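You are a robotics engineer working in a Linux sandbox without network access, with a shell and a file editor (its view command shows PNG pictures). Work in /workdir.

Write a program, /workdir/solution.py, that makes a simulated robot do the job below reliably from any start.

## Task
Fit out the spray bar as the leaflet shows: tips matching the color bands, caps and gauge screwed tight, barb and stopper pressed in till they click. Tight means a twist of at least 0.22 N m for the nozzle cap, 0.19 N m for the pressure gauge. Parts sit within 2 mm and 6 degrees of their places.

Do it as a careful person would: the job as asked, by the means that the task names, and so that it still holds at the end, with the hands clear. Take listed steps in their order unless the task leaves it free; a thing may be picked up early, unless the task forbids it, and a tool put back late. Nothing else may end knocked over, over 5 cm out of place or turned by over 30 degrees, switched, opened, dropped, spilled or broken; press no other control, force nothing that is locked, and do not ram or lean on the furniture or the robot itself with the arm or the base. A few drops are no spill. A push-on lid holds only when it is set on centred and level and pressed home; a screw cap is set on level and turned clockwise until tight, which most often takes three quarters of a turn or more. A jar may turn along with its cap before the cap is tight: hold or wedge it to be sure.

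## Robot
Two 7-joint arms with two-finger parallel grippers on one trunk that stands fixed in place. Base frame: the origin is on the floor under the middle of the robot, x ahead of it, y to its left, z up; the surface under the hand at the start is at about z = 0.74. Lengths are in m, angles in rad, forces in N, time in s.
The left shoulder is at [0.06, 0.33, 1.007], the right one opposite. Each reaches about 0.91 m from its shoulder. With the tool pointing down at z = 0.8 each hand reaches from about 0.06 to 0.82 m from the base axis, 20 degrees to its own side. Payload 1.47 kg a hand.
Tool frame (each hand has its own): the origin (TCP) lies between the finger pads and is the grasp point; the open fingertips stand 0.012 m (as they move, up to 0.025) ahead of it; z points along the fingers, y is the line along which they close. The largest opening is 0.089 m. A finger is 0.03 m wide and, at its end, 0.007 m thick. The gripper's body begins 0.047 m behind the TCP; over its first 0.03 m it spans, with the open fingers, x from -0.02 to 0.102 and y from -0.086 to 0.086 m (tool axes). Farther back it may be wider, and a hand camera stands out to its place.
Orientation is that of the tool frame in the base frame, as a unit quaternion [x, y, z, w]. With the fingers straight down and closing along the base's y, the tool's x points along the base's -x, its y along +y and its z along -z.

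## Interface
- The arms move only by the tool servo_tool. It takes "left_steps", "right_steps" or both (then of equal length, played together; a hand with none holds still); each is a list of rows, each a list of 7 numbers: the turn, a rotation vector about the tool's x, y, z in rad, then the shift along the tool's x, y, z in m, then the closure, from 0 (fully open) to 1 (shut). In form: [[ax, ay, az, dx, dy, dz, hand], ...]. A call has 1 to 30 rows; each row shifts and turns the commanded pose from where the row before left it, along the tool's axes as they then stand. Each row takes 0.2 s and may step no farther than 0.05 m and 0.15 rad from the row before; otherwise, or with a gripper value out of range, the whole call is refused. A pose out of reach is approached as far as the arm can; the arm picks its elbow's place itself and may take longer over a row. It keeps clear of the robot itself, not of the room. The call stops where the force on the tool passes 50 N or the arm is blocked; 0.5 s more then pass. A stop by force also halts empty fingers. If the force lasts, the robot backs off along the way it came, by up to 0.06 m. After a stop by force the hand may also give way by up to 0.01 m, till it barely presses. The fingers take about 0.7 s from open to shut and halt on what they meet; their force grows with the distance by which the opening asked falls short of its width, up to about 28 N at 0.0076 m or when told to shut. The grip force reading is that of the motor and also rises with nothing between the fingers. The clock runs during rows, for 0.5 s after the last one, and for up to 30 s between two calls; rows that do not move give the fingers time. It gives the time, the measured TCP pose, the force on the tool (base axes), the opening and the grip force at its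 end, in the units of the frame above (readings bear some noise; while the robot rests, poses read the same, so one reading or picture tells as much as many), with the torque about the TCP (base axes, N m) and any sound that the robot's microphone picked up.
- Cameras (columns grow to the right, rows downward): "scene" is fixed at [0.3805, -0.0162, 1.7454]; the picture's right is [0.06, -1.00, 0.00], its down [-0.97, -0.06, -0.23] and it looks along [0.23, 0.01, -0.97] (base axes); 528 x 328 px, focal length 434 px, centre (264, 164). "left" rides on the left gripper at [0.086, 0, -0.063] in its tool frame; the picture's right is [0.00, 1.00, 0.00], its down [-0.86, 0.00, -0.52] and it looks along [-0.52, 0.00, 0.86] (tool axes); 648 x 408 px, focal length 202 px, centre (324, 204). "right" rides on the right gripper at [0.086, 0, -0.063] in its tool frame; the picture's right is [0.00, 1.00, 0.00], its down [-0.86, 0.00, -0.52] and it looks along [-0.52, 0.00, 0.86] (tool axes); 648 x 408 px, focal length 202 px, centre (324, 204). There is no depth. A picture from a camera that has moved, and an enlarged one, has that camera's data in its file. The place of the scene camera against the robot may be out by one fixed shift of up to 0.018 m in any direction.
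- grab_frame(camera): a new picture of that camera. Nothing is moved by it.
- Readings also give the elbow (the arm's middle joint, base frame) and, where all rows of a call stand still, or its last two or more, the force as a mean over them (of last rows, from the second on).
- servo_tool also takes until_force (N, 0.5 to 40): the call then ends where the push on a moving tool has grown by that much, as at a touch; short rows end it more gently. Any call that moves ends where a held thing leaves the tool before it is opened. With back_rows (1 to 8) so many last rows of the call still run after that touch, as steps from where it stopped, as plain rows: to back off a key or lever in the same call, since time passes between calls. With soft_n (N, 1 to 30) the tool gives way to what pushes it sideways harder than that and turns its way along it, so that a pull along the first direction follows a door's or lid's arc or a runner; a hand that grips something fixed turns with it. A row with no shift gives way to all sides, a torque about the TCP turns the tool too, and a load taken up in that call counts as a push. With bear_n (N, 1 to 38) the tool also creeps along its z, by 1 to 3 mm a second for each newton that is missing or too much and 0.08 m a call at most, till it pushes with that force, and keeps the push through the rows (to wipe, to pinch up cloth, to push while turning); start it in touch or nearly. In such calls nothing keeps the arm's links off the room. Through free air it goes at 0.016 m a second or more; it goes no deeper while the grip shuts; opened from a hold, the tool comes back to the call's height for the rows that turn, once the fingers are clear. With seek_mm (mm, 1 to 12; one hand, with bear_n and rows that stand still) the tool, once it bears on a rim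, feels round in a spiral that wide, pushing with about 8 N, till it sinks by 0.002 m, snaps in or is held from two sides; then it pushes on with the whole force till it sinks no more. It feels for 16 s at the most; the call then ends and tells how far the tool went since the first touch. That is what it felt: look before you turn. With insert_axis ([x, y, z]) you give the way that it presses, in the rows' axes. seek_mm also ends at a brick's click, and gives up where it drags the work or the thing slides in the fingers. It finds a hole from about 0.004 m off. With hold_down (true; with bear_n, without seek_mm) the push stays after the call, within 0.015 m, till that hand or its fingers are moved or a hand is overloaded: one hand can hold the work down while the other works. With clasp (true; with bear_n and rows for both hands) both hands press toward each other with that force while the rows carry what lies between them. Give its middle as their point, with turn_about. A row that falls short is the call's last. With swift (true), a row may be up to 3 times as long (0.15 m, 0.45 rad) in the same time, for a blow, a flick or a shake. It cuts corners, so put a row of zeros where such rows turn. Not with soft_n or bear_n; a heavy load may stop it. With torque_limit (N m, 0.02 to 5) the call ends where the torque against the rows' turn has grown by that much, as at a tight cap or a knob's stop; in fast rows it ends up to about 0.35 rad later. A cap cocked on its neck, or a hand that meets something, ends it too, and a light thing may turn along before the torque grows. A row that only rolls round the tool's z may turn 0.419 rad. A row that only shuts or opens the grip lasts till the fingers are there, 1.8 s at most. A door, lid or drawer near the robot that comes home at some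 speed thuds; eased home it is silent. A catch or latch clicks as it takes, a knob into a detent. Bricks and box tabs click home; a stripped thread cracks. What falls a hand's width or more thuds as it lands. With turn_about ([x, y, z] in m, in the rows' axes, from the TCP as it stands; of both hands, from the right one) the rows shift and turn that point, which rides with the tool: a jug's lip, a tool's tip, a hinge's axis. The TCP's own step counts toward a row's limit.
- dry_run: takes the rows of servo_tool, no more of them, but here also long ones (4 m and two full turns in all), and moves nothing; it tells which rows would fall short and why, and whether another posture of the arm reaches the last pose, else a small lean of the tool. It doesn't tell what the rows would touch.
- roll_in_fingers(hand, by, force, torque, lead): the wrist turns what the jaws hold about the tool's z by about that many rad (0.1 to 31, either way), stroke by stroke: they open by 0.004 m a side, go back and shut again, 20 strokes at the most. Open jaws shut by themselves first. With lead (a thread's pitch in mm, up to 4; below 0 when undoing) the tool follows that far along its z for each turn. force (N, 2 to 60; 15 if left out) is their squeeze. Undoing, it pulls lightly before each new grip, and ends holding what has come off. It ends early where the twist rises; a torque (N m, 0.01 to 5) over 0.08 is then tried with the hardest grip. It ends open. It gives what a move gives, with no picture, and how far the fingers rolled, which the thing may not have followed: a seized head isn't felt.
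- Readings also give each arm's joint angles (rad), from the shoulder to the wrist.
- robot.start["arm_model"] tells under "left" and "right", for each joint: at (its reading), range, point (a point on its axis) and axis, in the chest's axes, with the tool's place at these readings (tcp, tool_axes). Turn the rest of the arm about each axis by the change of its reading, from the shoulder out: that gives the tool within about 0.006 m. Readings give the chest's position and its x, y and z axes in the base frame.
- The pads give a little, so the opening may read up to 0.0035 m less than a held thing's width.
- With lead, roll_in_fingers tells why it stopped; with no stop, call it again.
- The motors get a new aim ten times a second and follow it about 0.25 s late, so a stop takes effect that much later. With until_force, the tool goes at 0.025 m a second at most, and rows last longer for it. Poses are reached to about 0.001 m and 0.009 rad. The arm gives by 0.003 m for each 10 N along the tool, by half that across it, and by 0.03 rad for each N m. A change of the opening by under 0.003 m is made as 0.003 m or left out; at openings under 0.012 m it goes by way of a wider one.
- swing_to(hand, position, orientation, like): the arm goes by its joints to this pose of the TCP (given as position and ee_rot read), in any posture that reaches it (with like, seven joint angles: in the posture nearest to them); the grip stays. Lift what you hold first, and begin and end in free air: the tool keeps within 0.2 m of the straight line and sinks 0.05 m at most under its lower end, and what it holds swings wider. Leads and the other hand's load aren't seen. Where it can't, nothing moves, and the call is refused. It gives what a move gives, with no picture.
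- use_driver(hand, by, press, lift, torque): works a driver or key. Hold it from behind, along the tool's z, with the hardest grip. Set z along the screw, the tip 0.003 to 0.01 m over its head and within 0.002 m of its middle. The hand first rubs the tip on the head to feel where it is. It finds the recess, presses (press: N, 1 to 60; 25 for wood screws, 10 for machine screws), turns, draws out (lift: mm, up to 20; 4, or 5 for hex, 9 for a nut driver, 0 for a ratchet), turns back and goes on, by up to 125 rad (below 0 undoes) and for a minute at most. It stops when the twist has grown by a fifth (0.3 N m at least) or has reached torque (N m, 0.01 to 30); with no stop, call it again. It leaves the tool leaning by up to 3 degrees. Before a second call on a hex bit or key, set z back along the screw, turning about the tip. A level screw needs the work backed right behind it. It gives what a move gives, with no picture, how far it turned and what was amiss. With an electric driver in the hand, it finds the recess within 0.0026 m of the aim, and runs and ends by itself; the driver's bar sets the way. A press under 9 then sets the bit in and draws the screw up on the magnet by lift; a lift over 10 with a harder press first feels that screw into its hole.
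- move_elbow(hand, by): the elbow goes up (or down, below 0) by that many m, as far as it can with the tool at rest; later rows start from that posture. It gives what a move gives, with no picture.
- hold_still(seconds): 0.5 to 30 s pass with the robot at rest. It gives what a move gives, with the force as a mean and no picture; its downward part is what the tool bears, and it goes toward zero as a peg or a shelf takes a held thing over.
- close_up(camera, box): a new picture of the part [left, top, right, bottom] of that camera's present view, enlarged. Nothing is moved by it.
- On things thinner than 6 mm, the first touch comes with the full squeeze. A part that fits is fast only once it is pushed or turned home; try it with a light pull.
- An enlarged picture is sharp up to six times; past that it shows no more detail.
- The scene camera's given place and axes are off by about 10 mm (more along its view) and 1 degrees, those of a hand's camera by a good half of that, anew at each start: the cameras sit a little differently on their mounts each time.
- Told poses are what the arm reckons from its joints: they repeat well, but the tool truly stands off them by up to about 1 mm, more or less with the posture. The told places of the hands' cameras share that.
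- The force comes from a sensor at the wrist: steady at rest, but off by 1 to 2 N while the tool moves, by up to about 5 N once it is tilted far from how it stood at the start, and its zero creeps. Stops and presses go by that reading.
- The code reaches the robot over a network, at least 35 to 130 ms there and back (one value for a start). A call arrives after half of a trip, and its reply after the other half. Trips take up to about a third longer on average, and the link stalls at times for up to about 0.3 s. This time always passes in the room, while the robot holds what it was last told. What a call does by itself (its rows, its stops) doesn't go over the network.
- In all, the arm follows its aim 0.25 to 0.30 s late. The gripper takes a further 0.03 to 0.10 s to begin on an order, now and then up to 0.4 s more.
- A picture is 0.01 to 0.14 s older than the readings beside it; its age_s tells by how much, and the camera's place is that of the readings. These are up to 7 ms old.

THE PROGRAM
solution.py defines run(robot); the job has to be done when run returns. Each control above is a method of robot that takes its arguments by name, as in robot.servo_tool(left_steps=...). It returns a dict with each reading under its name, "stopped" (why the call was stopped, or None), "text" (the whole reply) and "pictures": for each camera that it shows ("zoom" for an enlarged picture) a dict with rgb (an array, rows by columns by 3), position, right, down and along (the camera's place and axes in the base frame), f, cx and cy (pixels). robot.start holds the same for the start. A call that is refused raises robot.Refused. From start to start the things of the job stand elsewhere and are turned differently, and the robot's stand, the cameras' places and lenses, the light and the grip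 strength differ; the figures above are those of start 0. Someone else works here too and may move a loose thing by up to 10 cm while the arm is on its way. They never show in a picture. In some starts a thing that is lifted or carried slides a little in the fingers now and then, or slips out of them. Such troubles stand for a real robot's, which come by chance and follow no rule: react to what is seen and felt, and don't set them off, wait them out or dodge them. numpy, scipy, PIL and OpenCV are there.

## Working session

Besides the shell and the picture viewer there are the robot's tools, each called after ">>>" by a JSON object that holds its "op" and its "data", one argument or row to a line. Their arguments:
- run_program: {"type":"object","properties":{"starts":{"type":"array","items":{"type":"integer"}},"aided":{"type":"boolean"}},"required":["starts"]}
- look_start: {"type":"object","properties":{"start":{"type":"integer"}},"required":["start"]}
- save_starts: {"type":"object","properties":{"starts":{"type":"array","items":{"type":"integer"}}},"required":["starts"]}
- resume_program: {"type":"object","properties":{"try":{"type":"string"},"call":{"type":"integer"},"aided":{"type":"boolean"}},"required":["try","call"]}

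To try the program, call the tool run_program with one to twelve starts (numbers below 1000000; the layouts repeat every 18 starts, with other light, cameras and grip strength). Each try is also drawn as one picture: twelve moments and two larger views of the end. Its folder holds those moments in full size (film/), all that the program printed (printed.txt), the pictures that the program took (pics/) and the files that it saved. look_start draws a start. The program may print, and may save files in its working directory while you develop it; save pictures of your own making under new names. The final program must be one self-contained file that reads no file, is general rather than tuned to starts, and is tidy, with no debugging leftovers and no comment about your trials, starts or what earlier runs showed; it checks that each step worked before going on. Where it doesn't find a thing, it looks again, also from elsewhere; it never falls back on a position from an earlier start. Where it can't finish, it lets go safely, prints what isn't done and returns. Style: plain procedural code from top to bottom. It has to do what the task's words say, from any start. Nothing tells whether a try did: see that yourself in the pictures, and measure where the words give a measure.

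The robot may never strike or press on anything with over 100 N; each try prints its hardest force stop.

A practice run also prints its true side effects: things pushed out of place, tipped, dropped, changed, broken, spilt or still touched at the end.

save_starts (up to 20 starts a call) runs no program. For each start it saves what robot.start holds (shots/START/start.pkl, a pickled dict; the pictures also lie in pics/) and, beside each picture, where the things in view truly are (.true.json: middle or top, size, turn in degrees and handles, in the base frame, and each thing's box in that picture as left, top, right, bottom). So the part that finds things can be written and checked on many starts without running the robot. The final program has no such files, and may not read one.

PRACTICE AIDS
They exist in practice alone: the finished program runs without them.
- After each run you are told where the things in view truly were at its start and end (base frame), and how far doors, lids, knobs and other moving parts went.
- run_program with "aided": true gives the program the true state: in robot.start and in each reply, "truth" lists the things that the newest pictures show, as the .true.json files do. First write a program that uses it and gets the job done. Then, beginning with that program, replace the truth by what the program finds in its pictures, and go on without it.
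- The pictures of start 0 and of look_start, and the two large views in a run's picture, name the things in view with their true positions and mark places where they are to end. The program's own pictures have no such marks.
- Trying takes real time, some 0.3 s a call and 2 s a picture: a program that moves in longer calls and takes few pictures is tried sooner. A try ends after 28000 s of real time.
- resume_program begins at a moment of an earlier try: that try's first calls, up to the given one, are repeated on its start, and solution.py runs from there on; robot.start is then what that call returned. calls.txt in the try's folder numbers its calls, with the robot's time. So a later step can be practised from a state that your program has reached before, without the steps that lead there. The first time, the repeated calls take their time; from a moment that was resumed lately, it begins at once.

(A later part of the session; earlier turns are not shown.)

```bash
cd /workdir; cat dev/src/c_plan.py dev/src/d_look.py dev/src/z_log.py dev/mk.sh dev/mkstate.py dev/xr.py; ls dev runs
```

```text
# ---------------------------------------------------------------- choosing how to take and place a part

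# Per kind, in mm: how deep its foot ends under the port's rim, and how far over its foot the fingers
# must stay to let it in.
SEATS = {"strainer": (33.3, 17), "gasket": (6.7, -1), "tip": (2.7, 5.5), "cap": (12.5, 1), "gauge": (10, 16),
         "barb": (14, 15), "stopper": (13, 7)}
SCREWED = ("cap", "gauge")
JAW_ROOM = 6 * MM
MARGINS = (0, 2, 4, 7)
HEADINGS = np.arange(-180, 180, 10) * DEG


def seat_of(kind):
    return np.array(SEATS[kind.split()[-1]]) * MM


def grips_for(kind):
    """The sound ways to hold a kind of part between the pads.

    Each has the tool's lean while the part is upright, the part's foot in the tool frame, the width
    held, how well the pads cover it, and the height of the fingers' lowest corner over the foot.
    """
    known = world.setdefault("grips", {})
    if kind not in known:
        pieces = [(np.abs(piece[:, 0]).max(), piece[:, 2].min(), piece[:, 2].max())
                  for piece in KINDS[kind][1] + KINDS[kind][2]]
        grid = np.meshgrid(np.arange(-180, 180, 5) * DEG, np.arange(-28, 29, 2) * MM, np.arange(-45.5, 50) * MM)
        lean, ahead, lowest = (values.reshape(-1, 1) for values in grid)
        high = lowest + finger_drop(lean, fingertip(2 * radius_of(kind)))
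        width, cover, tip = np.zeros((3, len(lean)))

        def depth(s, h, end):
            x, z = (s - ahead) * np.cos(lean) + (h - high) * np.sin(lean), (s - ahead) * np.sin(lean) - (h - high) * np.cos(lean)
            return np.minimum(0.015 - np.abs(x), np.minimum(end - 0.001 - z, z - end + 0.037))

        for radius, bottom, top in sorted(pieces, key=lambda piece: (piece[0], piece[2] - piece[1])):
            end = fingertip(2 * radius)
            section = np.meshgrid(np.linspace(-radius, radius, 7), (bottom, top))
            touched = (depth(section[0].ravel(), section[1].ravel(), end) > -1.5 * MM).any(1)
            held = np.clip(depth(0, np.linspace(bottom, top, 7)[1:-1], end) / min(3 * MM, 0.3 * (top - bottom) + 1e-9), 0, 1).mean(1)
            touched |= held > 0
            width[touched], tip[touched] = 2 * radius, end
            cover[touched] = held[touched] * (top - bottom > 2.5 * MM)
        lean, ahead, high = lean[:, 0], ahead[:, 0], high[:, 0]
        foot = np.column_stack([-ahead * np.cos(lean) - high * np.sin(lean), 0 * lean, high * np.cos(lean) - ahead * np.sin(lean)])
        grips = {"lean": lean, "foot": foot, "width": width, "cover": cover, "tip": tip, "ahead": ahead,
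                 "lowest": high - finger_drop(lean, tip)}
        known[kind] = {name: values[cover > 0.2] for name, values in grips.items()}
    return known[kind]


def finger_drop(lean, tip):
    """How far the fingers' lowest corner lies under the TCP."""
    return (tip - 0.5 * MM) * np.cos(lean) + 15.5 * MM * np.abs(np.sin(lean))


def skin(piece, spacing):
    """Points all over a box."""
    low, high = piece.min(0), piece.max(0)
    points = np.stack(np.meshgrid(*[np.linspace(a, b, int((b - a) / spacing) + 2) for a, b in zip(low, high)]), -1).reshape(-1, 3)
    return points[(np.isclose(points, low) | np.isclose(points, high)).any(1)]


def gripper_points(width):
    """Points on the fingers, shut on that width and opened, and points on the rest of the hand."""
    known = world.setdefault("skins", {})
    if width not in known:
        opened = gripper_pieces(width + JAW_ROOM)
        known[width] = (np.concatenate([skin(piece, 0.004) for piece in opened[:4] + gripper_pieces(width)[:2]]),
                        np.concatenate([skin(piece, 0.012) for piece in opened[4:]]))
    return known[width]


def obstacles(without):
    """The pieces of all that stands on the table, but for one loose part or one port's neck."""
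    things = [thing for thing in world["racks"] + world["parts"] if thing is not without]
    pieces = [piece for thing in things for piece in solid(thing)]
    pieces += [piece for peg in pegs() if without is None or across(peg["foot"], without["foot"]) > 3 * MM for piece in placed(peg, PEG)]
    fitted = [piece for piece in fitted_pieces()
              if without is None or "holds" not in without or across(piece.mean(0), without["foot"]) > 0.01 or piece[:, 2].max() < TABLE + 0.05]
    return pieces + fitted + world["leaflet"]


def height_maps(centre, pieces):
    """Heights around a place in cells of 1 mm, once for each of the margins."""
    corner = centre[:2] - 0.35
    heights = np.full((700, 700), TABLE, np.float32)
    for piece in sorted(pieces, key=lambda piece: piece[:, 2].max()):
        cells = np.round((piece[:, 1::-1] - corner[::-1]) / MM).astype(np.int32)
        cv2.fillConvexPoly(heights, cv2.convexHull(cells), float(piece[:, 2].max()))
    discs = [cv2.getStructuringElement(cv2.MORPH_ELLIPSE, (2 * margin + 1,) * 2) for margin in MARGINS]
    return corner, [cv2.dilate(heights, disc) for disc in discs]


def room_under(maps, margin, points):
    """For each set of points, the least height by which they clear what is under them."""
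    corner, layers = maps
    cells = np.clip(np.round((points[..., :2] - corner) / MM).astype(int), 0, 699)
    return (points[..., 2] - layers[margin][cells[..., 0], cells[..., 1]]).min(-1)


def stances(thing):
    """The headings from which a thing can be held, each with the difference from its upright lean."""
    axis = thing["axes"][:, 2]
    tilt, heading = np.arccos(np.clip(axis[2], -1, 1)), np.arctan2(axis[1], axis[0])
    if abs(axis[2]) > 0.995:
        return HEADINGS, np.full(len(HEADINGS), -tilt)
    return np.array([heading, heading + np.pi]), np.array([-tilt, tilt])


def can_stand(thing, grips, floor):
    """Which grips leave the tool at a workable lean with the fingers over the floor."""
    good = np.zeros(len(grips["lean"]), bool)
    for offset in set(stances(thing)[1]):
        lean = wrap(grips["lean"] + offset)
        height = thing["foot"][2] - grips["foot"][:, 0] * np.sin(lean) + grips["foot"][:, 2] * np.cos(lean)
        good |= (lean > -38 * DEG) & (lean < 68 * DEG) & (height - finger_drop(lean, grips["tip"]) > floor + 0.3 * MM)
    return good


def pose_costs(places, headings, leans, width, maps):
    """For each hand, what speaks against gripping something that wide in each of these tool poses."""
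    axes = np.array([tool_axes(heading, lean) for heading, lean in zip(headings, leans)])
    fingers, body = (places[:, None] + points @ axes.transpose(0, 2, 1) for points in gripper_points(width))
    tight = [room_under(maps, margin, fingers) < 0.2 * MM for margin in range(4)]
    cost = (np.select(tight, [1e3, 5.0, 2.0, 0.7], 0.0) + np.interp(room_under(maps, 3, body), (0.002, 0.003, 0.012), (3, 1.5, 0))
            + 1e3 * ((room_under(maps, 2, body) < 0.002) | (leans < -38 * DEG) | (leans > 68 * DEG)))
    costs = {}
    for hand in SIDE:
        under_wrist = wrist_places(hand, places, axes)[:, None] + np.r_[RING[::3] * 0.04 - UP * 0.05, [-UP * 0.065]]
        askew = np.abs(wrap(headings - outward(hand, places.mean(0))))
        costs[hand] = (cost + np.interp(stretch(hand, places, axes), (0.22, 0.27, 0.6, 0.637, 0.638), (1e3, 0, 0, 1.5, 1e3))
                       + 1e3 * (room_under(maps, 3, under_wrist) < 0.008)
                       + 0.5 * askew + 2.0 * np.maximum(leans, 0) * np.sin(np.minimum(askew, np.pi / 2)) ** 2 * (leans > 0.6))
        for place, heading, lean in arms[hand]["failed"]:
            costs[hand] += 2.0 * ((np.linalg.norm(places - place, axis=1) < 0.02)
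                                  & (np.abs(wrap(headings - heading)) + np.abs(leans - lean) < 16 * DEG))
    return costs


def stance_costs(thing, grip, maps):
    """The tool poses that hold a thing with that grip, and their costs."""
    headings, offsets = stances(thing)
    leans = wrap(grip["lean"] + offsets)
    places = thing["foot"] - np.array([tool_axes(heading, lean) for heading, lean in zip(headings, leans)]) @ grip["foot"]
    return list(zip(places, headings, leans)), pose_costs(places, headings, leans, grip["width"], maps)


def stroke_around(costs, best):
    """How many heading steps are free on either side of the best one, up to 60 degrees."""
    return [next(step for step in range(1, 8) if step == 7 or costs[(best + way * step) % len(costs)] > 5) - 1 for way in (1, -1)]


def plan_move(part, goal, port=None, hands=tuple(SIDE)):
    """The best hand, grip and tool poses to bring a part to a goal pose, or None."""
    kind = part["kind"]
    grips = grips_for(kind)
    depth, least = seat_of(kind)
    usable = can_stand(part, grips, floor_at(middle(part))) & can_stand(goal, grips, TABLE)
    base = 4 * (1 - grips["cover"]) + np.abs(grips["ahead"]) / 0.03
    if port:
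        usable &= (grips["lowest"] >= least) & (grips["lean"] > -1 * DEG)
        base = base + np.abs(grips["lean"] - 32 * DEG) / (20 * DEG) + (grips["lowest"] - least) / 0.02 * (kind not in ("strainer", "gasket"))
        base = base + np.maximum(0, least + 0.003 - grips["lowest"]) / 0.003 * (kind == "strainer")
    else:
        base = base + np.abs(wrap(grips["lean"] + stances(part)[1][0])) / (90 * DEG)
    here, there = height_maps(part["foot"], obstacles(part)), height_maps(goal["foot"], obstacles(port or part))
    best, tried = {"cost": 15.0}, set()
    for index in np.flatnonzero(usable)[np.argsort(base[usable])]:
        grip = {name: values[index] for name, values in grips.items()}
        alike = (grip["lean"], round(grip["ahead"] / (0.004 if grip["cover"] > 0.6 else 0.002)), round(grip["lowest"] / 0.003))
        if base[index] >= best["cost"] or len(tried) > 900:
            break
        if alike in tried:
            continue
        tried.add(alike)
        picks, pick_costs = stance_costs(part, grip, here)
        if min(pick_costs[hand].min() for hand in hands) + base[index] >= best["cost"]:
            continue
        sunk = 0 if not port else depth if kind in SCREWED else min(depth, grip["lowest"] - 0.001)
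        puts, put_costs = stance_costs(dict(goal, foot=goal["foot"] - UP * sunk), grip, there)
        for hand in hands:
            pick, put = pick_costs[hand].argmin(), put_costs[hand].argmin()
            cost = base[index] + pick_costs[hand][pick] + put_costs[hand][put] + 0.5 * (hand != world["at work"])
            stroke = stroke_around(put_costs[hand], put) if port and kind in SCREWED else (6, 6)
            cost += np.interp(sum(stroke), (3, 4, 10), (1e3, 2, 0))
            if cost < best["cost"]:
                best = {"cost": cost, "hand": hand, "grip": grip, "pick": picks[pick], "put": puts[put],
                        "stroke": (puts[put][1] + stroke[0] * 10 * DEG, puts[put][1] - stroke[1] * 10 * DEG)}
    return best if "hand" in best else None


def plan_fitting(part, port):
    return plan_move(part, {"kind": part["kind"], "foot": port["foot"], "axes": np.eye(3)}, port)


def free_spots():
    """Three places on the bare table that both hands reach easily, the best first."""
    corner, layers = height_maps(np.array([0.5, 0.0]), obstacles(None))
    room = cv2.distanceTransform((layers[0] < TABLE + MM).astype(np.uint8), cv2.DIST_L2, 5) * MM
    spots = []
    for spot in np.mgrid[0.38:0.63:0.01, -0.26:0.27:0.01].reshape(2, -1).T:
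        row, column = ((spot - corner) / MM).astype(int)
        spots.append((min(room[row, column], 0.08) - 0.15 * across(spot, (0.5, 0)), spot))
    kept = []
    for _, spot in sorted(spots, key=lambda entry: -entry[0]):
        if len(kept) < 3 and all(across(spot, other) > 0.08 for other in kept):
            kept.append(spot)
    return kept


def rests_at(spot, kind):
    """Poses in which a part can be left on a spot of the table."""
    for tilt in KINDS[kind][3][:1 if kind in ("gasket", "gauge") else 2]:
        for heading in (0, 35 * DEG, -35 * DEG) if tilt else (0,):
            rest = resting(kind, tilt * DEG, heading, TABLE)
            yield dict(rest, foot=rest["foot"] + np.r_[spot - middle(rest)[:2], 0])


def plan_relay(part, port):
    """The best move to a free spot from which the part can be brought to its port, or None."""
    plans = []
    for spot in free_spots():
        for rest in rests_at(spot, part["kind"]):
            first = plan_move(part, rest)
            if first:
                second = plan_fitting(rest, port)
                plans.append(dict(first, rest=rest, cost=first["cost"] + (second["cost"] if second else 20)))
        if any(plan["cost"] < 8 for plan in plans):
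            break
    return min(plans, key=lambda plan: plan["cost"], default=None)


def plan_pinch(part):
    """For a crowded part: any hold across its middle by which it can be carried to a free spot, or None."""
    centre, points, floor = middle(part), np.concatenate(solid(part)), floor_at(middle(part))
    here, spot = height_maps(centre, obstacles(part)), np.r_[free_spots()[0], centre[2] + TABLE - floor]
    grid = np.meshgrid(np.arange(-30, 61, 5) * DEG, np.arange(-12, 13, 3) * MM, np.arange(2, 21, 3) * MM)
    leans, sideways, back = (values.ravel() for values in grid)
    best = {"cost": 14.0}
    for heading in np.arange(-90, 91, 10) * DEG:
        spread = (points - centre) @ level(heading + np.pi / 2)
        width = round(np.ptp(spread), 3)
        tip = fingertip(width)
        pinched = centre + level(heading + np.pi / 2) * (spread.max() + spread.min()) / 2
        places = pinched - np.array([tool_axes(heading, lean) @ (x, 0, tip - z) for lean, x, z in zip(leans, sideways, back)])
        over = places[:, 2] - finger_drop(leans, tip) > floor + 0.5 * MM
        if not over.any():
            continue
        edge = np.minimum(0.015 - np.abs(sideways), back)[over]
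        costs = pose_costs(places[over], np.full(over.sum(), heading), leans[over], width, here)
        for hand in SIDE:
            cost = costs[hand] + np.interp(edge, (0.002, 0.008), (4, 0)) + np.abs(leans[over]) + width / 0.04
            if cost.min() < best["cost"]:
                index = np.flatnonzero(over)[cost.argmin()]
                best = {"cost": cost.min(), "hand": hand, "pick": (places[index], heading, leans[index]),
                        "grip": {"width": width, "tip": tip, "loose": True}}
    if "hand" not in best:
        return None
    turn = np.clip(wrap(2 * (outward(best["hand"], spot) - stances(part)[0][0])) / 2, -1.2, 1.2) * (len(stances(part)[0]) == 2)
    put = orbit((best["pick"][0] + spot - centre, *best["pick"][1:]), spot, turn)
    spin = Rotation.from_rotvec(UP * turn).as_matrix()
    return dict(best, put=put, rest=dict(part, foot=spot + spin @ (part["foot"] - centre), axes=spin @ part["axes"]))


# ---------------------------------------------------------------- looking around

SURVEYS = ((0, 0), (-0.06, 0.07), (0.04, -0.08))


def put_to_work(hand):
    """One hand works at a time; the other waits at its side of the table."""
    if world["at work"] != hand:
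        park(OTHER[hand])
        world["at work"] = hand
    for lean in (31 * DEG, 40 * DEG, 22 * DEG):
        if arms[hand]["calibrated"]:
            return
        travel(hand, (np.array([0.5 + lean / 10, 0.42 * SIDE[hand], 1.02]), 0.0, lean))
        arms[hand]["calibrated"] = calibrate(hand)


def look_down(hand, spot, height, heading, zoom, shift=(0, 0)):
    """A picture of a spot of the table from that high over it, or over a place beside it."""
    put_to_work(hand)
    eye = np.r_[spot[:2] + shift, TABLE + height]
    for lean in (14 * DEG, 22 * DEG, 30 * DEG):
        axes = tool_axes(heading, lean)
        pose = (eye - axes @ CAMERA_PLACE, heading, lean)
        if stretch(hand, pose[0], axes) < 0.63:
            break
    travel(hand, within_reach(hand, pose))
    return view_of(hand, np.r_[spot[:2], TABLE], zoom)


def survey(shift):
    """Pictures of the whole table."""
    spots = {"left": [(0.46, 0.3), (0.74, 0.3)], "right": [(0.46, -0.3), (0.74, -0.3), (0.74, 0.0), (0.46, 0.0)]}
    return [look_down(hand, np.array(spot), 0.38, 0.0, 1.7, shift)
            for hand in (world["at work"], OTHER[world["at work"]]) for spot in spots[hand]]


def take_in_the_table():
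    """Find the leaflet, the racks, the bar and the loose parts."""
    for shift in SURVEYS:
        views = survey(shift)
        stands = find_stands(views)
        if stands:
            front = look_down(world["at work"], stands[0], 0.3, 0.0, 1.7, (-0.2, shift[1]))
            found = find_ports(views + [front], *stands)
            world.update(leaflet=find_leaflet(views), racks=[])
            world["racks"] = find_racks(views)
            if found:
                world["bar"], world["ports"] = found
                world["parts"] = find_parts(views + [front])
                if pegs():
                    return
    if "bar" not in world:
        raise Trouble("the bar and its colour bands were not found")


def look_closely(hand, part):
    """Bring what is known of a part and its neighbours up to date, by two views from close by."""
    spot = middle(part)
    aside = np.array([-0.05 * (spot[0] < world["bar"]["foot"][0]), 0.07 * SIDE[hand]])
    views = [look_down(hand, spot, 0.25, outward(hand, spot), 2.3, shift) for shift in (aside, (0, 0))]
    seen = [dict(new, close=across(middle(new), spot) < 0.1 and in_plain_sight(views[1], new) or overlap(new, part))
            for new in find_parts(views)]
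    world["parts"] = seen + [old for old in world["parts"] if old is not part and not in_plain_sight(views[1], old)
                             and not any(overlap(old, new) for new in seen)]
    note("close", [(new["kind"], round(new["agreed"], 2)) for new in seen if across(middle(new), spot) < 0.015])


# ================= DEV ONLY =================
import pickle as _pk, time as _time, traceback as _tb, base64 as _b64, zlib as _zl, copy as _cp
_LOG=[]; _VIEWS=[]; _NP=[0]; _NOTES=[]; _CHK={}
def note(*a):
    _NOTES.append(' '.join(str(x) for x in ['%4.0f'%world['readings']['clock'],len(_LOG)]+[(np.round(x,2 if np.ndim(x)==0 else 1)+0.0).tolist() if isinstance(x,(float,np.ndarray,np.floating)) else x for x in a]))
    if a[0]=='TROUBLE': print(_NOTES[-1][:150])
def checkpoint(**extra):
    _CHK[len(_LOG)]=_pk.dumps(({k:v for k,v in world.items() if k not in('robot','readings','grips','skins')},arms,extra))
def restore(robot):
    w,a,extra=_pk.loads(_zl.decompress(_b64.b64decode(_STATE)))
    world.update(w); arms.update(a); world.update(robot=robot,readings=robot.start)
    return extra
_ask=ask
def ask(control, **a):
    try: r=_ask(control, **a)
    except Exception as e:
        _LOG.append((control,a,{'text':'REFUSED '+str(e),'_pics':{}})); raise
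    rec={k:v for k,v in r.items() if k not in('pictures',)}
    rec['_pics']={c:{k:v for k,v in p.items() if k!='rgb'} for c,p in (r.get('pictures') or {}).items()}
    if rec['_pics']: rec['_n']=_NP[0]; _NP[0]+=1
    _LOG.append((control,a,rec)); return r
_take_view=take_view
def take_view(hand, box):
    v=_take_view(hand, box)
    import sys
    f=sys._getframe(1); names=[]
    while f and len(names)<4: names.append(f.f_code.co_name); f=f.f_back
    v['n']=_NP[0]-1
    _VIEWS.append(dict({k:x for k,x in v.items() if k!='rgb'},call=len(_LOG),stack=names))
    return v
def _dump(robot):
    st={k:v for k,v in robot.start.items() if k!='pictures'}
    st['pictures']={c:{k:v for k,v in p.items() if k!='rgb'} for c,p in (robot.start.get('pictures') or {}).items()}
    _pk.dump(dict(log=_LOG,views=_VIEWS,start=st,notes=_NOTES,arms=arms,chk=_CHK),open('log.pkl','wb')); open('notes.txt','w').write('\n'.join(_NOTES)+'\n')
_run=run
def run(robot):
    try: _run(robot)
    except Exception: print(_tb.format_exc()[-700:])
    finally: _dump(robot)
#!/bin/bash
cd /workdir; cat dev/src/a_base.py dev/src/b_vision.py dev/src/c_plan.py dev/src/d_look.py dev/src/e_job.py "$@" dev/src/z_log.py > solution.py && python3 -c "import ast;ast.parse(open('/workdir/solution.py').read())"
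# usage: mkstate.py RUN [own call number]  -> dev/state.py, prints the call to resume from
import sys; sys.path.insert(0,'/workdir/dev')
from lg import *; import base64,zlib
L=load(sys.argv[1] if '/' in sys.argv[1] else int(sys.argv[1])); total=len(open(L['dir']+'/calls.txt').read().strip().split('\n')); off=total-sum('REFUSED' not in r['text'][:8] for c,a,r in L['log'])
if len(sys.argv)<3:
    print('offset',off,[(k,pickle.loads(v)[2].get('tag','')) for k,v in L['chk'].items()]); sys.exit()
k=int(sys.argv[2]); open('/workdir/dev/state.py','w').write('\n_STATE=%r\n'%base64.b64encode(zlib.compress(L['chk'][k])))
print('resume',os.path.basename(L['dir']),'call',off+k-sum('REFUSED' in r['text'][:8] for c,a,r in L['log'][:k]))

def begin(robot):
    restore(robot)
dev:
calls.py
e1.py
e2.py
e3.py
e4.py
e5.py
e6.py
e7.py
e8.py
f1.py
f2.py
f3.py
f4.py
fing9.pkl
g1.py
layouts.pkl
lg.py
mk.sh
mkstate.py
mont.py
off.py
pics.py
rect.py
src
st11.py
state.py
sum.py
t1.py
t10.py
t11.py
t12.py
t13.py
t14.py
t15.py
t16.py
t17.py
t18.py
t19.py
t2.py
t20.py
t3.py
t4.py
t5.py
t6.py
t7.py
t8.py
t9.py
vz.py
x1.py
x2.py
x3.py
x4.py
x5.py
x6.py
x7.py
xl.py
xlib.py
xr.py

runs:
002_start0
003_start0
004_start0
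005_start9
006_start9
007_start9
008_start9
009_start8
010_start1
010_start11
010_start12
010_start2
010_start3
010_start8
011_start0
012_start0
013_start0
014_start0
015_start0
016_start0
017_start22
017_start23
017_start24
017_start25
017_start27
017_start28
017_start29
017_start31
017_start32
017_start33
017_start34
017_start35
018_start2
018_start3
```

```bash
cd /workdir; cut -c1-200 runs/018_start2/notes.txt | grep -v " turn " | head -230
```

```text
  62 35 close [('strainer', 0.84)]
  62 35 PLAN strainer [768.3, 184.8]  left 0.67 [50.0, 30.0, -30.0, 30.0] 21.5 0.0
  70 38 hover strainer [0.2, -0.2, 0.0] 0.96
  76 41 down False [0.2, 0.5, -0.7] [-0.1, 0.0, -0.1]
  78 43 shut 18.9 28.4 [-0.2, -0.1, 0.3]
  86 47 held strainer [-0.1, -0.1] 0.82 slid [-1.3, 0.1, -2.2] 0.58 0.75 18.9
  86 48 port nozzle [2.0, -0.9] 0.76
  95 51 feed [0.0, 0.0] False 19.4 2.35 [0.3, 0.2] [-0.4, -0.1, 0.4]
  99 55 port nozzle [0.4, 0.5] 0.74
  99 55 sits strainer [-0.2, -0.4, 0.8] 0.99
 106 59 close [('strainer', 0.83)]
 106 59 PLAN strainer [497.9, 175.1]  left 0.53 [0.0, 35.0, -30.0, 35.0] 21.5 -2.0
 113 62 hover strainer [0.5, -0.5, 0.0] 0.93
 118 65 down False [-0.2, -1.0, 0.1] [0.1, 0.3, -0.2]
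 119 67 shut 18.9 28.2 [0.0, 0.0, 0.0]
 127 71 held strainer [-0.2, 0.0] 0.79 slid [-0.7, 0.0, -0.9] 0.52 0.8 18.9
 127 72 port nozzle [0.2, -0.5] 0.88
 136 76 feed [0.0, 0.0] True 11.79 9.76 [0.3, -0.5] [0.1, 0.3, 0.1]
 141 79 feed [1.8, 0.0] True 10.7 10.86 [1.7, -0.2] [-0.1, 0.1, 0.0]
 145 82 feed [0.9, 1.6] True 12.2 9.36 [0.4, -0.1] [-1.1, -0.7, -0.2]
 150 85 feed [-0.9, 1.6] False 20.5 1.06 [-0.5, 0.8] [0.2, -0.3, 0.5]
 154 89 port nozzle [0.1, 0.0] 0.85
 154 89 sits strainer [-0.5, -0.4, 2.4] 0.98
 168 94 close [('strainer', 0.77)]
 168 94 PLAN strainer [601.6, 134.2]  right 0.14 [40.0, 30.0, 10.0, 30.0] 21.5 0.0
 174 97 hover strainer [-0.1, 0.6, 0.0] 0.88
 179 100 down False [0.0, 0.3, -0.4] [-1.0, -1.3, 1.0]
 181 102 shut 18.9 27.9 [-1.2, -1.3, 1.0]
 189 106 held strainer [-0.2, 0.0] 0.76 slid [-1.2, 0.0, -2.0] 0.33 0.75 18.9
 189 107 port nozzle [-1.3, 1.5] 0.96
 197 111 feed [0.0, 0.0] True 12.4 8.85 [0.4, 0.0] [-0.9, -1.7, -0.1]
 200 114 feed [1.8, 0.0] True 11.4 9.85 [1.3, -0.6] [-0.7, -1.7, -0.1]
 204 117 feed [0.9, 1.6] True 11.6 9.65 [0.9, 1.0] [-0.4, -1.8, -0.2]
 208 120 feed [-0.9, 1.6] True 12.3 8.95 [0.0, 0.8] [-0.5, -2.6, -0.2]
 212 123 feed [-1.8, 0.0] True 12.3 8.95 [-0.7, 0.2] [1.5, -1.5, 1.1]
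 216 126 feed [-0.9, -1.6] False 19.8 1.45 [-0.8, -0.2] [0.8, 0.9, 0.8]
 221 130 port nozzle [-0.1, 0.4] 0.89
 221 130 sits strainer [-0.5, -0.2, 1.7] 0.93
 227 134 close [('strainer', 0.78)]
 227 134 PLAN strainer [427.0, -2.9]  right 0.13 [40.0, 30.0, 10.0, 30.0] 21.5 0.0
 234 137 hover strainer [0.5, 0.1, 0.0] 0.9
 239 140 down False [0.1, 0.4, -0.8] [-1.0, -1.7, 0.9]
 240 142 shut 18.9 28.1 [-1.4, -1.6, 0.8]
 249 146 held strainer [0.0, 0.0] 0.77 slid [-0.6, 0.0, -1.4] 0.18 0.75 18.9
 249 147 port nozzle [0.4, -0.3] 0.93
 259 153 feed [0.0, 0.0] True 12.3 9.55 [0.2, -0.7] [-0.5, -1.9, -0.2]
 262 156 feed [1.8, 0.0] True 9.9 11.95 [2.5, 0.5] [-1.1, -2.1, 0.0]
 266 159 feed [0.9, 1.6] True 11.4 10.45 [0.7, 0.2] [-1.0, -2.6, 0.1]
 270 162 feed [-0.9, 1.6] True 12.5 9.35 [-1.0, 0.3] [0.0, -3.6, -1.0]
 274 165 feed [-1.8, 0.0] False 20.2 1.65 [-1.2, -0.6] [2.3, -1.5, 0.5]
 279 169 port nozzle [-0.2, -0.7] 0.83
 279 169 sits strainer [0.0, -0.2, 2.5] 0.99
 285 173 close [('gasket', 0.75)]
 285 173 PLAN gasket [639.6, 220.2]  right 1.38 [40.0, 35.0, 20.0, 35.0] -0.5 -2.0
 292 176 hover gasket [0.1, 0.2, 0.0] 0.83
 297 179 down False [0.0, 0.0, 0.3] [-1.2, -2.1, 1.0]
 299 181 shut 18.9 13.1 [-1.2, -2.1, 1.1]
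 307 185 held gasket [-0.3, -0.1] 0.85 slid [0.5, 0.0, 2.5] -0.43 1.0 18.9
 307 186 port nozzle [-0.1, -0.1] 0.81
 314 192 feed [0.0, 0.0] False -4.84 1.06 [0.1, 0.1] [-0.9, -2.3, 2.9]
 318 196 port nozzle [0.4, -1.6] 0.6
 318 196 sits gasket [-0.6, 0.9, 11.0] 0.87
 324 199 tamp -0.45 [0.7, 0.0] [-1.3, -2.7, 7.4] 
 328 202 port nozzle [-0.3, 1.0] 0.93
 328 202 sits gasket [-0.1, -0.1, 6.2] 0.9
 328 202 PLAN gasket [639.4, 170.1]  right 1.3 [40.0, 35.0, 20.0, 35.0] -0.5 -2.0
 335 205 hover gasket [0.5, 0.1, 0.0] 0.83
 339 207 down False [0.2, -0.2, 0.4] [-1.3, -2.0, 0.9]
 341 209 shut 18.9 13.6 [-1.4, -1.8, 0.9]
 350 213 held gasket [-0.4, -0.1] 0.83 slid [0.5, -0.1, 2.8] -0.4 0.96 18.9
 350 214 port nozzle [-0.2, 1.1] 0.78
 354 218 feed [0.0, 0.0] True -4.57 0.96 [-0.3, 0.6] [-0.7, -2.4, 0.5]
 359 222 port nozzle [0.5, -1.0] 0.66
 359 222 sits gasket [-0.9, 0.6, 8.7] 0.88
 365 225 tamp 0.64 [0.8, -1.1] [-2.3, -4.1, 8.4] 
 369 228 port nozzle [-0.9, 0.9] 0.71
 369 228 sits gasket [-0.1, -0.1, 6.4] 0.92
 373 232 close [('gasket', 0.76)]
 373 232 PLAN gasket [639.2, 120.4]  right 1.35 [40.0, 35.0, 10.0, 35.0] -0.5 -2.0
 381 235 hover gasket [0.7, -0.1, 0.0] 0.83
 386 239 down False [0.1, -0.3, 0.3] [-1.2, -2.0, 1.0]
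 388 241 shut 18.9 15.9 [-1.2, -2.1, 0.9]
 397 245 held gasket [-0.1, 0.0] 0.81 slid [0.9, -0.1, 3.0] -0.61 1.0 18.9
 397 246 port nozzle [1.0, -0.2] 0.84
 402 250 feed [0.0, 0.0] False -3.71 0.75 [0.8, 0.5] [0.4, -1.9, 2.8]
 406 254 port nozzle [0.9, 0.2] 0.56
 406 254 sits gasket [-0.6, 0.0, 9.5] 0.84
 412 257 tamp 4.44 [0.3, 0.0] [-0.1, -2.1, 0.3] 
 415 260 port nozzle [-0.2, -0.3] 0.58
 415 260 sits gasket [-0.6, 0.2, 10.6] 0.9
 415 260 PLAN gasket [639.2, 70.3]  right 1.36 [30.0, 35.0, 10.0, 35.0] -0.5 -2.0
 423 263 hover gasket [0.8, 0.0, 0.0] 0.85
 427 265 down False [-0.4, 0.2, 0.5] [-0.9, -2.0, 0.5]
 429 267 shut 18.9 13.9 [-1.0, -2.0, 0.5]
 438 271 held gasket [-0.1, -0.1] 0.77 slid [0.7, 0.0, 2.7] -1.09 0.95 18.9
 438 272 port nozzle [-0.7, -0.1] 0.8
 444 277 feed [0.0, 0.0] True -3.44 0.84 [-0.8, 0.0] [-0.5, -2.0, 0.4]
 448 281 port nozzle [-0.9, -0.6] 0.6
 448 281 sits gasket [0.1, 0.4, 10.6] 0.88
 455 284 tamp 3.42 [1.2, 0.0] [-0.3, -2.0, 1.3] 
 458 287 port nozzle [1.1, 0.1] 0.72
 458 287 sits gasket [-0.5, 0.3, 10.0] 0.9
 463 291 close [('green tip', 0.87)]
 463 291 PLAN green tip [593.9, -92.8]  right 1.35 [20.0, 30.0, 20.0, 30.0] 5.55 0.0
 470 294 hover green tip [1.2, -0.9, 0.0] 0.9
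 476 297 down False [-0.4, -0.8, 0.5] [-0.6, -1.5, 0.0]
 479 301 shut 12.9 28.4 [-0.8, -1.8, -0.1]
 484 303 TROUBLE the right arm stopped on its way: stopped in row 12 (right hand): the held thing left the tool; the commanded pose is now the measured one
 522 323 close [('green tip', 0.76)]
 522 323 PLAN green tip [720.5, -34.3] relay right 4.9 [10.0, 10.0, 78.8, 10.0] 0.0 0.0
 536 326 hover green tip [0.5, -0.1, 0.0] 0.93
 542 329 down False [-0.6, -0.1, 0.1] [-0.1, -0.6, 0.1]
 543 331 shut 24.1 27.5 [-0.3, -0.6, -0.2]
 558 335 set [0.0, 0.5, -0.1] [-0.8, -0.4, 0.8]
 572 342 close [('green tip', 0.77)]
 572 342 PLAN green tip [470.8, 20.3] relay left 21.05 [20.3, -1.0, -35.0, -1.0] -19.5 -14.0
 584 345 hover green tip [0.0, -0.3, 0.0] 0.95
 589 347 down True [0.9, 0.3, 0.8] [-0.4, 0.1, 0.1]
 590 348 shut 18.5 28.1 [-0.3, 0.0, 0.3]
 598 351 TROUBLE the left hand met something on its way down
 628 370 close [('green tip', 0.86)]
 628 370 PLAN green tip [436.1, 118.1]  right 1.31 [50.0, 30.0, 20.0, 30.0] 5.55 0.0
 634 373 hover green tip [0.5, -0.1, 0.0] 0.9
 639 375 down False [0.4, -0.2, 0.7] [-1.3, -1.8, 1.0]
 641 377 shut 12.9 28.0 [-1.4, -1.6, 0.7]
 650 381 held green tip [-0.6, 0.0] 0.84 slid [-0.3, 0.0, -0.2] -1.44 0.84 12.9
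 650 382 port nozzle [-0.9, 0.2] 0.94
 656 385 feed [0.0, 0.0] True 1.4 4.2 [0.1, 0.5] [-1.0, -2.2, 1.0]
 661 389 port nozzle [1.3, 0.3] 0.6
 661 389 sits green tip [-0.9, 0.0, 5.9] 0.99
 670 394 close [('yellow tip', 0.89)]
 670 394 PLAN yellow tip [609.3, 343.2]  left 1.39 [0.0, 35.0, -30.0, 35.0] 5.55 -2.0
 677 397 hover yellow tip [-0.3, 0.4, 0.0] 0.94
 684 401 down False [-0.1, 0.2, -0.3] [0.0, 0.1, -0.3]
 685 403 shut 12.9 27.4 [0.3, 0.0, -0.2]
 695 407 held yellow tip [0.2, 0.0] 0.81 slid [-1.3, 0.1, -1.9] 3.22 0.93 12.9
 695 408 port nozzle [-1.1, -0.2] 0.78
 700 411 feed [0.0, 0.0] False 3.37 3.93 [-0.1, 0.2] [-0.3, 1.7, 4.8]
 706 415 port nozzle [0.3, -0.7] 0.61
 706 415 sits yellow tip [0.2, 0.1, 5.1] 0.93
 718 420 close [('blue tip', 0.85)]
 718 420 PLAN blue tip [606.1, -14.1]  right 1.3 [30.0, 30.0, 10.0, 30.0] 5.55 0.0
 725 423 hover blue tip [0.2, -0.1, 0.0] 0.88
 731 426 down False [0.2, 0.0, -0.4] [-1.0, -2.1, 0.1]
 733 428 shut 12.9 27.7 [-0.9, -1.9, 0.3]
 740 432 held blue tip [-0.2, 0.0] 0.85 slid [-0.7, 0.0, -0.4] 1.06 0.84 12.9
 740 433 port nozzle [-0.2, 1.0] 0.6
 748 439 feed [0.0, 0.0] True -2.79 9.19 [0.4, -0.4] [-1.0, -2.2, 0.8]
 752 442 feed [1.8, 0.0] True -2.9 9.29 [1.8, -0.4] [-1.4, -2.3, 0.7]
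 756 445 feed [0.9, 1.6] True -2.9 9.29 [0.6, 1.8] [-1.4, -2.4, 0.4]
 760 448 feed [-0.9, 1.6] True -2.6 8.99 [-0.4, 1.9] [-1.2, -2.1, 0.4]
 764 451 feed [-1.8, 0.0] True -2.6 8.99 [-1.5, 0.2] [-0.9, -2.2, 0.5]
 768 454 feed [-0.9, -1.6] True -2.49 8.89 [-0.3, -1.3] [-0.8, -2.1, 0.3]
 772 457 feed [0.9, -1.6] True -2.49 8.89 [1.2, -1.0] [-1.1, -2.2, 0.6]
 776 460 feed [3.4, 0.0] True -2.4 8.79 [3.2, -0.1] [-1.1, -2.3, 0.4]
 780 463 feed [2.6, 2.2] True -2.4 8.79 [3.0, 2.6] [-0.6, -1.9, 0.4]
 784 466 feed [0.6, 3.3] True -2.5 8.89 [0.6, 3.5] [-1.0, -2.2, 0.3]
 788 469 feed [-1.7, 2.9] True -2.1 8.49 [-1.3, 2.8] [-1.0, -2.1, 0.4]
 792 472 feed [-3.2, 1.2] True -2.1 8.49 [-2.8, 0.9] [-1.0, -2.2, 0.5]
 796 475 feed [-3.2, -1.2] True -2.0 8.39 [-2.8, -1.4] [-0.6, -2.0, 0.0]
 800 478 feed [-1.7, -2.9] True -1.99 8.39 [-1.0, -2.5] [-0.7, -2.0, 0.3]
 805 481 feed [0.6, -3.3] True -1.6 7.99 [0.6, -3.6] [-1.0, -2.2, 0.2]
 809 484 feed [2.6, -2.2] True -1.8 8.19 [2.8, -1.3] [-1.1, -2.3, 0.1]
 809 484 TROUBLE the blue tip does not go into its port
 823 488 set [0.3, 1.1, -0.7] [-1.3, -2.1, 0.8]
 830 494 close [('blue tip', 0.81)]
 830 494 PLAN blue tip [480.3, 20.9]  right 1.3 [40.0, 30.0, 10.0, 30.0] 5.55 0.0
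 837 497 hover blue tip [0.1, 0.2, 0.0] 0.88
 842 499 down False [0.2, -0.2, -0.1] [-1.2, -1.9, 0.8]
 844 501 shut 12.9 27.8 [-1.2, -2.1, 0.8]
 852 505 held blue tip [-0.4, 0.0] 0.83 slid [-0.2, 0.0, -0.1] -0.97 0.7 12.9
 852 506 port nozzle [1.1, 0.4] 0.59
 858 509 feed [0.0, 0.0] True -2.5 7.59 [-0.1, -0.1] [-0.8, -2.3, 0.2]
 862 512 feed [1.8, 0.0] True -2.2 7.29 [2.0, -0.4] [-1.0, -2.3, 0.1]
 866 515 feed [0.9, 1.6] True -2.3 7.39 [0.8, 1.7] [-0.8, -2.2, 0.0]
 870 518 feed [-0.9, 1.6] True -2.1 7.19 [-0.8, 1.2] [-0.8, -2.3, 0.4]
 874 521 feed [-1.8, 0.0] True -2.0 7.09 [-1.6, -0.3] [-1.1, -2.4, 0.4]
 877 524 feed [-0.9, -1.6] True -1.9 6.99 [-1.0, -0.9] [-0.9, -2.3, 0.3]
 882 527 feed [0.9, -1.6] True -2.0 7.09 [1.2, -1.3] [-1.2, -2.3, 0.0]
 886 530 feed [3.4, 0.0] True -1.7 6.79 [3.7, -0.1] [-1.1, -2.4, 0.3]
 890 533 feed [2.6, 2.2] True -1.9 6.99 [2.8, 2.3] [-0.8, -2.3, 0.1]
 894 536 feed [0.6, 3.3] True -1.7 6.79 [0.8, 3.7] [-1.1, -2.5, 0.2]
 898 539 feed [-1.7, 2.9] True -1.5 6.59 [-1.3, 2.7] [-0.9, -2.2, -0.1]
 902 542 feed [-3.2, 1.2] True -1.6 6.69 [-3.4, 1.0] [-1.0, -2.3, -0.3]
 906 545 feed [-3.2, -1.2] True -1.4 6.49 [-3.1, -1.3] [-1.1, -2.5, 0.0]
 911 548 feed [-1.7, -2.9] True -1.5 6.59 [-1.4, -3.3] [-1.1, -2.3, 0.0]
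 915 551 feed [0.6, -3.3] True -1.3 6.39 [0.8, -2.9] [-1.1, -2.4, 0.4]
 920 554 feed [2.6, -2.2] True -1.4 6.49 [2.5, -2.4] [-1.0, -2.3, -0.1]
 920 554 TROUBLE the blue tip does not go into its port
 934 558 set [-0.4, -0.5, 0.2] [-1.3, -2.1, 1.0]
 941 564 close [('blue tip', 0.83)]
 941 564 PLAN blue tip [469.2, 19.3]  right 1.31 [40.0, 30.0, 10.0, 30.0] 5.55 0.0
 948 567 hover blue tip [0.9, -0.1, 0.0] 0.88
 955 571 down False [0.3, -0.6, 0.2] [-1.4, -1.9, 0.5]
 956 573 shut 12.9 27.6 [-1.5, -2.0, 0.4]
 965 577 held blue tip [0.0, 0.0] 0.8 slid [0.0, 0.0, -0.4] -0.79 0.81 12.9
 965 578 port nozzle [-0.8, -1.3] 0.67
 972 583 feed [0.0, 0.0] True -2.0 7.6 [-0.3, -0.4] [-0.9, -2.4, -0.2]
 977 586 feed [1.8, 0.0] True -1.9 7.5 [1.6, 0.1] [-1.3, -2.3, 0.1]
 981 589 feed [0.9, 1.6] True -1.7 7.3 [1.2, 1.3] [-1.0, -2.4, 0.2]
 985 592 feed [-0.9, 1.6] True -1.6 7.2 [-1.4, 1.4] [-0.8, -2.2, -0.2]
 990 595 feed [-1.8, 0.0] True -1.4 7.0 [-1.7, -0.3] [-0.6, -2.3, 0.6]
 994 598 feed [-0.9, -1.6] True -1.5 7.1 [-0.8, -1.7] [-0.8, -2.2, -0.3]
 999 601 feed [0.9, -1.6] True -1.4 7.0 [0.4, -1.2] [-0.9, -2.1, 0.0]
1003 604 feed [3.4, 0.0] True -1.5 7.1 [3.5, 0.1] [-0.7, -2.2, -0.2]
1007 607 feed [2.6, 2.2] True -1.3 6.9 [2.3, 2.5] [-1.0, -2.4, 0.1]
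1011 610 feed [0.6, 3.3] True -1.3 6.9 [0.2, 3.0] [-0.8, -2.4, -0.1]
1016 613 feed [-1.7, 2.9] True -1.2 6.8 [-2.0, 3.1] [-1.2, -2.5, 0.2]
1020 616 feed [-3.2, 1.2] True -1.5 7.1 [-3.5, 1.4] [-0.9, -2.3, 0.1]
1024 619 feed [-3.2, -1.2] True -1.0 6.6 [-3.6, -1.6] [-0.7, -2.4, -0.1]
1029 622 feed [-1.7, -2.9] True -1.1 6.7 [-1.7, -2.6] [-1.1, -2.2, 0.2]
1034 625 feed [0.6, -3.3] True -0.9 6.5 [0.6, -3.3] [-0.8, -2.2, 0.0]
1038 628 feed [2.6, -2.2] True -1.1 6.7 [2.9, -2.4] [-0.8, -2.3, 0.2]
1038 628 TROUBLE the blue tip does not go into its port
1052 632 set [2.2, 1.4, 0.7] [-1.4, -2.1, 0.6]
1059 638 close [('blue tip', 0.81)]
1059 638 PLAN blue tip [471.0, 21.4]  right 1.31 [40.0, 30.0, 10.0, 30.0] 5.55 0.0
1066 641 hover blue tip [1.6, -0.6, 0.0] 0.88
1071 643 down False [0.1, -0.4, 0.2] [-1.3, -2.0, 0.4]
1073 645 shut 12.9 28.1 [-1.2, -1.9, 0.3]
1081 649 held blue tip [0.4, 0.0] 0.82 slid [-1.3, 0.0, -1.2] 4.16 0.86 12.9
1081 650 port nozzle [0.1, 0.2] 0.77
1087 653 feed [0.0, 0.0] True -1.9 7.5 [-0.3, 0.1] [-0.7, -2.2, 0.0]
1091 656 feed [1.8, 0.0] True -1.81 7.4 [2.0, 0.3] [-1.4, -2.3, 0.6]
1096 659 feed [0.9, 1.6] True -1.81 7.4 [1.2, 1.4] [-0.9, -2.1, 0.2]
1100 662 feed [-0.9, 1.6] True -1.5 7.1 [-1.6, 1.2] [-1.0, -2.2, 0.0]
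1104 665 feed [-1.8, 0.0] True -1.4 7.0 [-1.5, 0.0] [-0.5, -2.4, -0.2]
1108 668 feed [-0.9, -1.6] True -1.5 7.1 [-1.1, -0.8] [-0.8, -2.5, -0.1]
1113 671 feed [0.9, -1.6] True -1.4 7.0 [0.6, -1.5] [-0.7, -2.4, 0.1]
1117 674 feed [3.4, 0.0] True -1.81 7.4 [4.1, 0.0] [-1.0, -2.4, 0.0]
```

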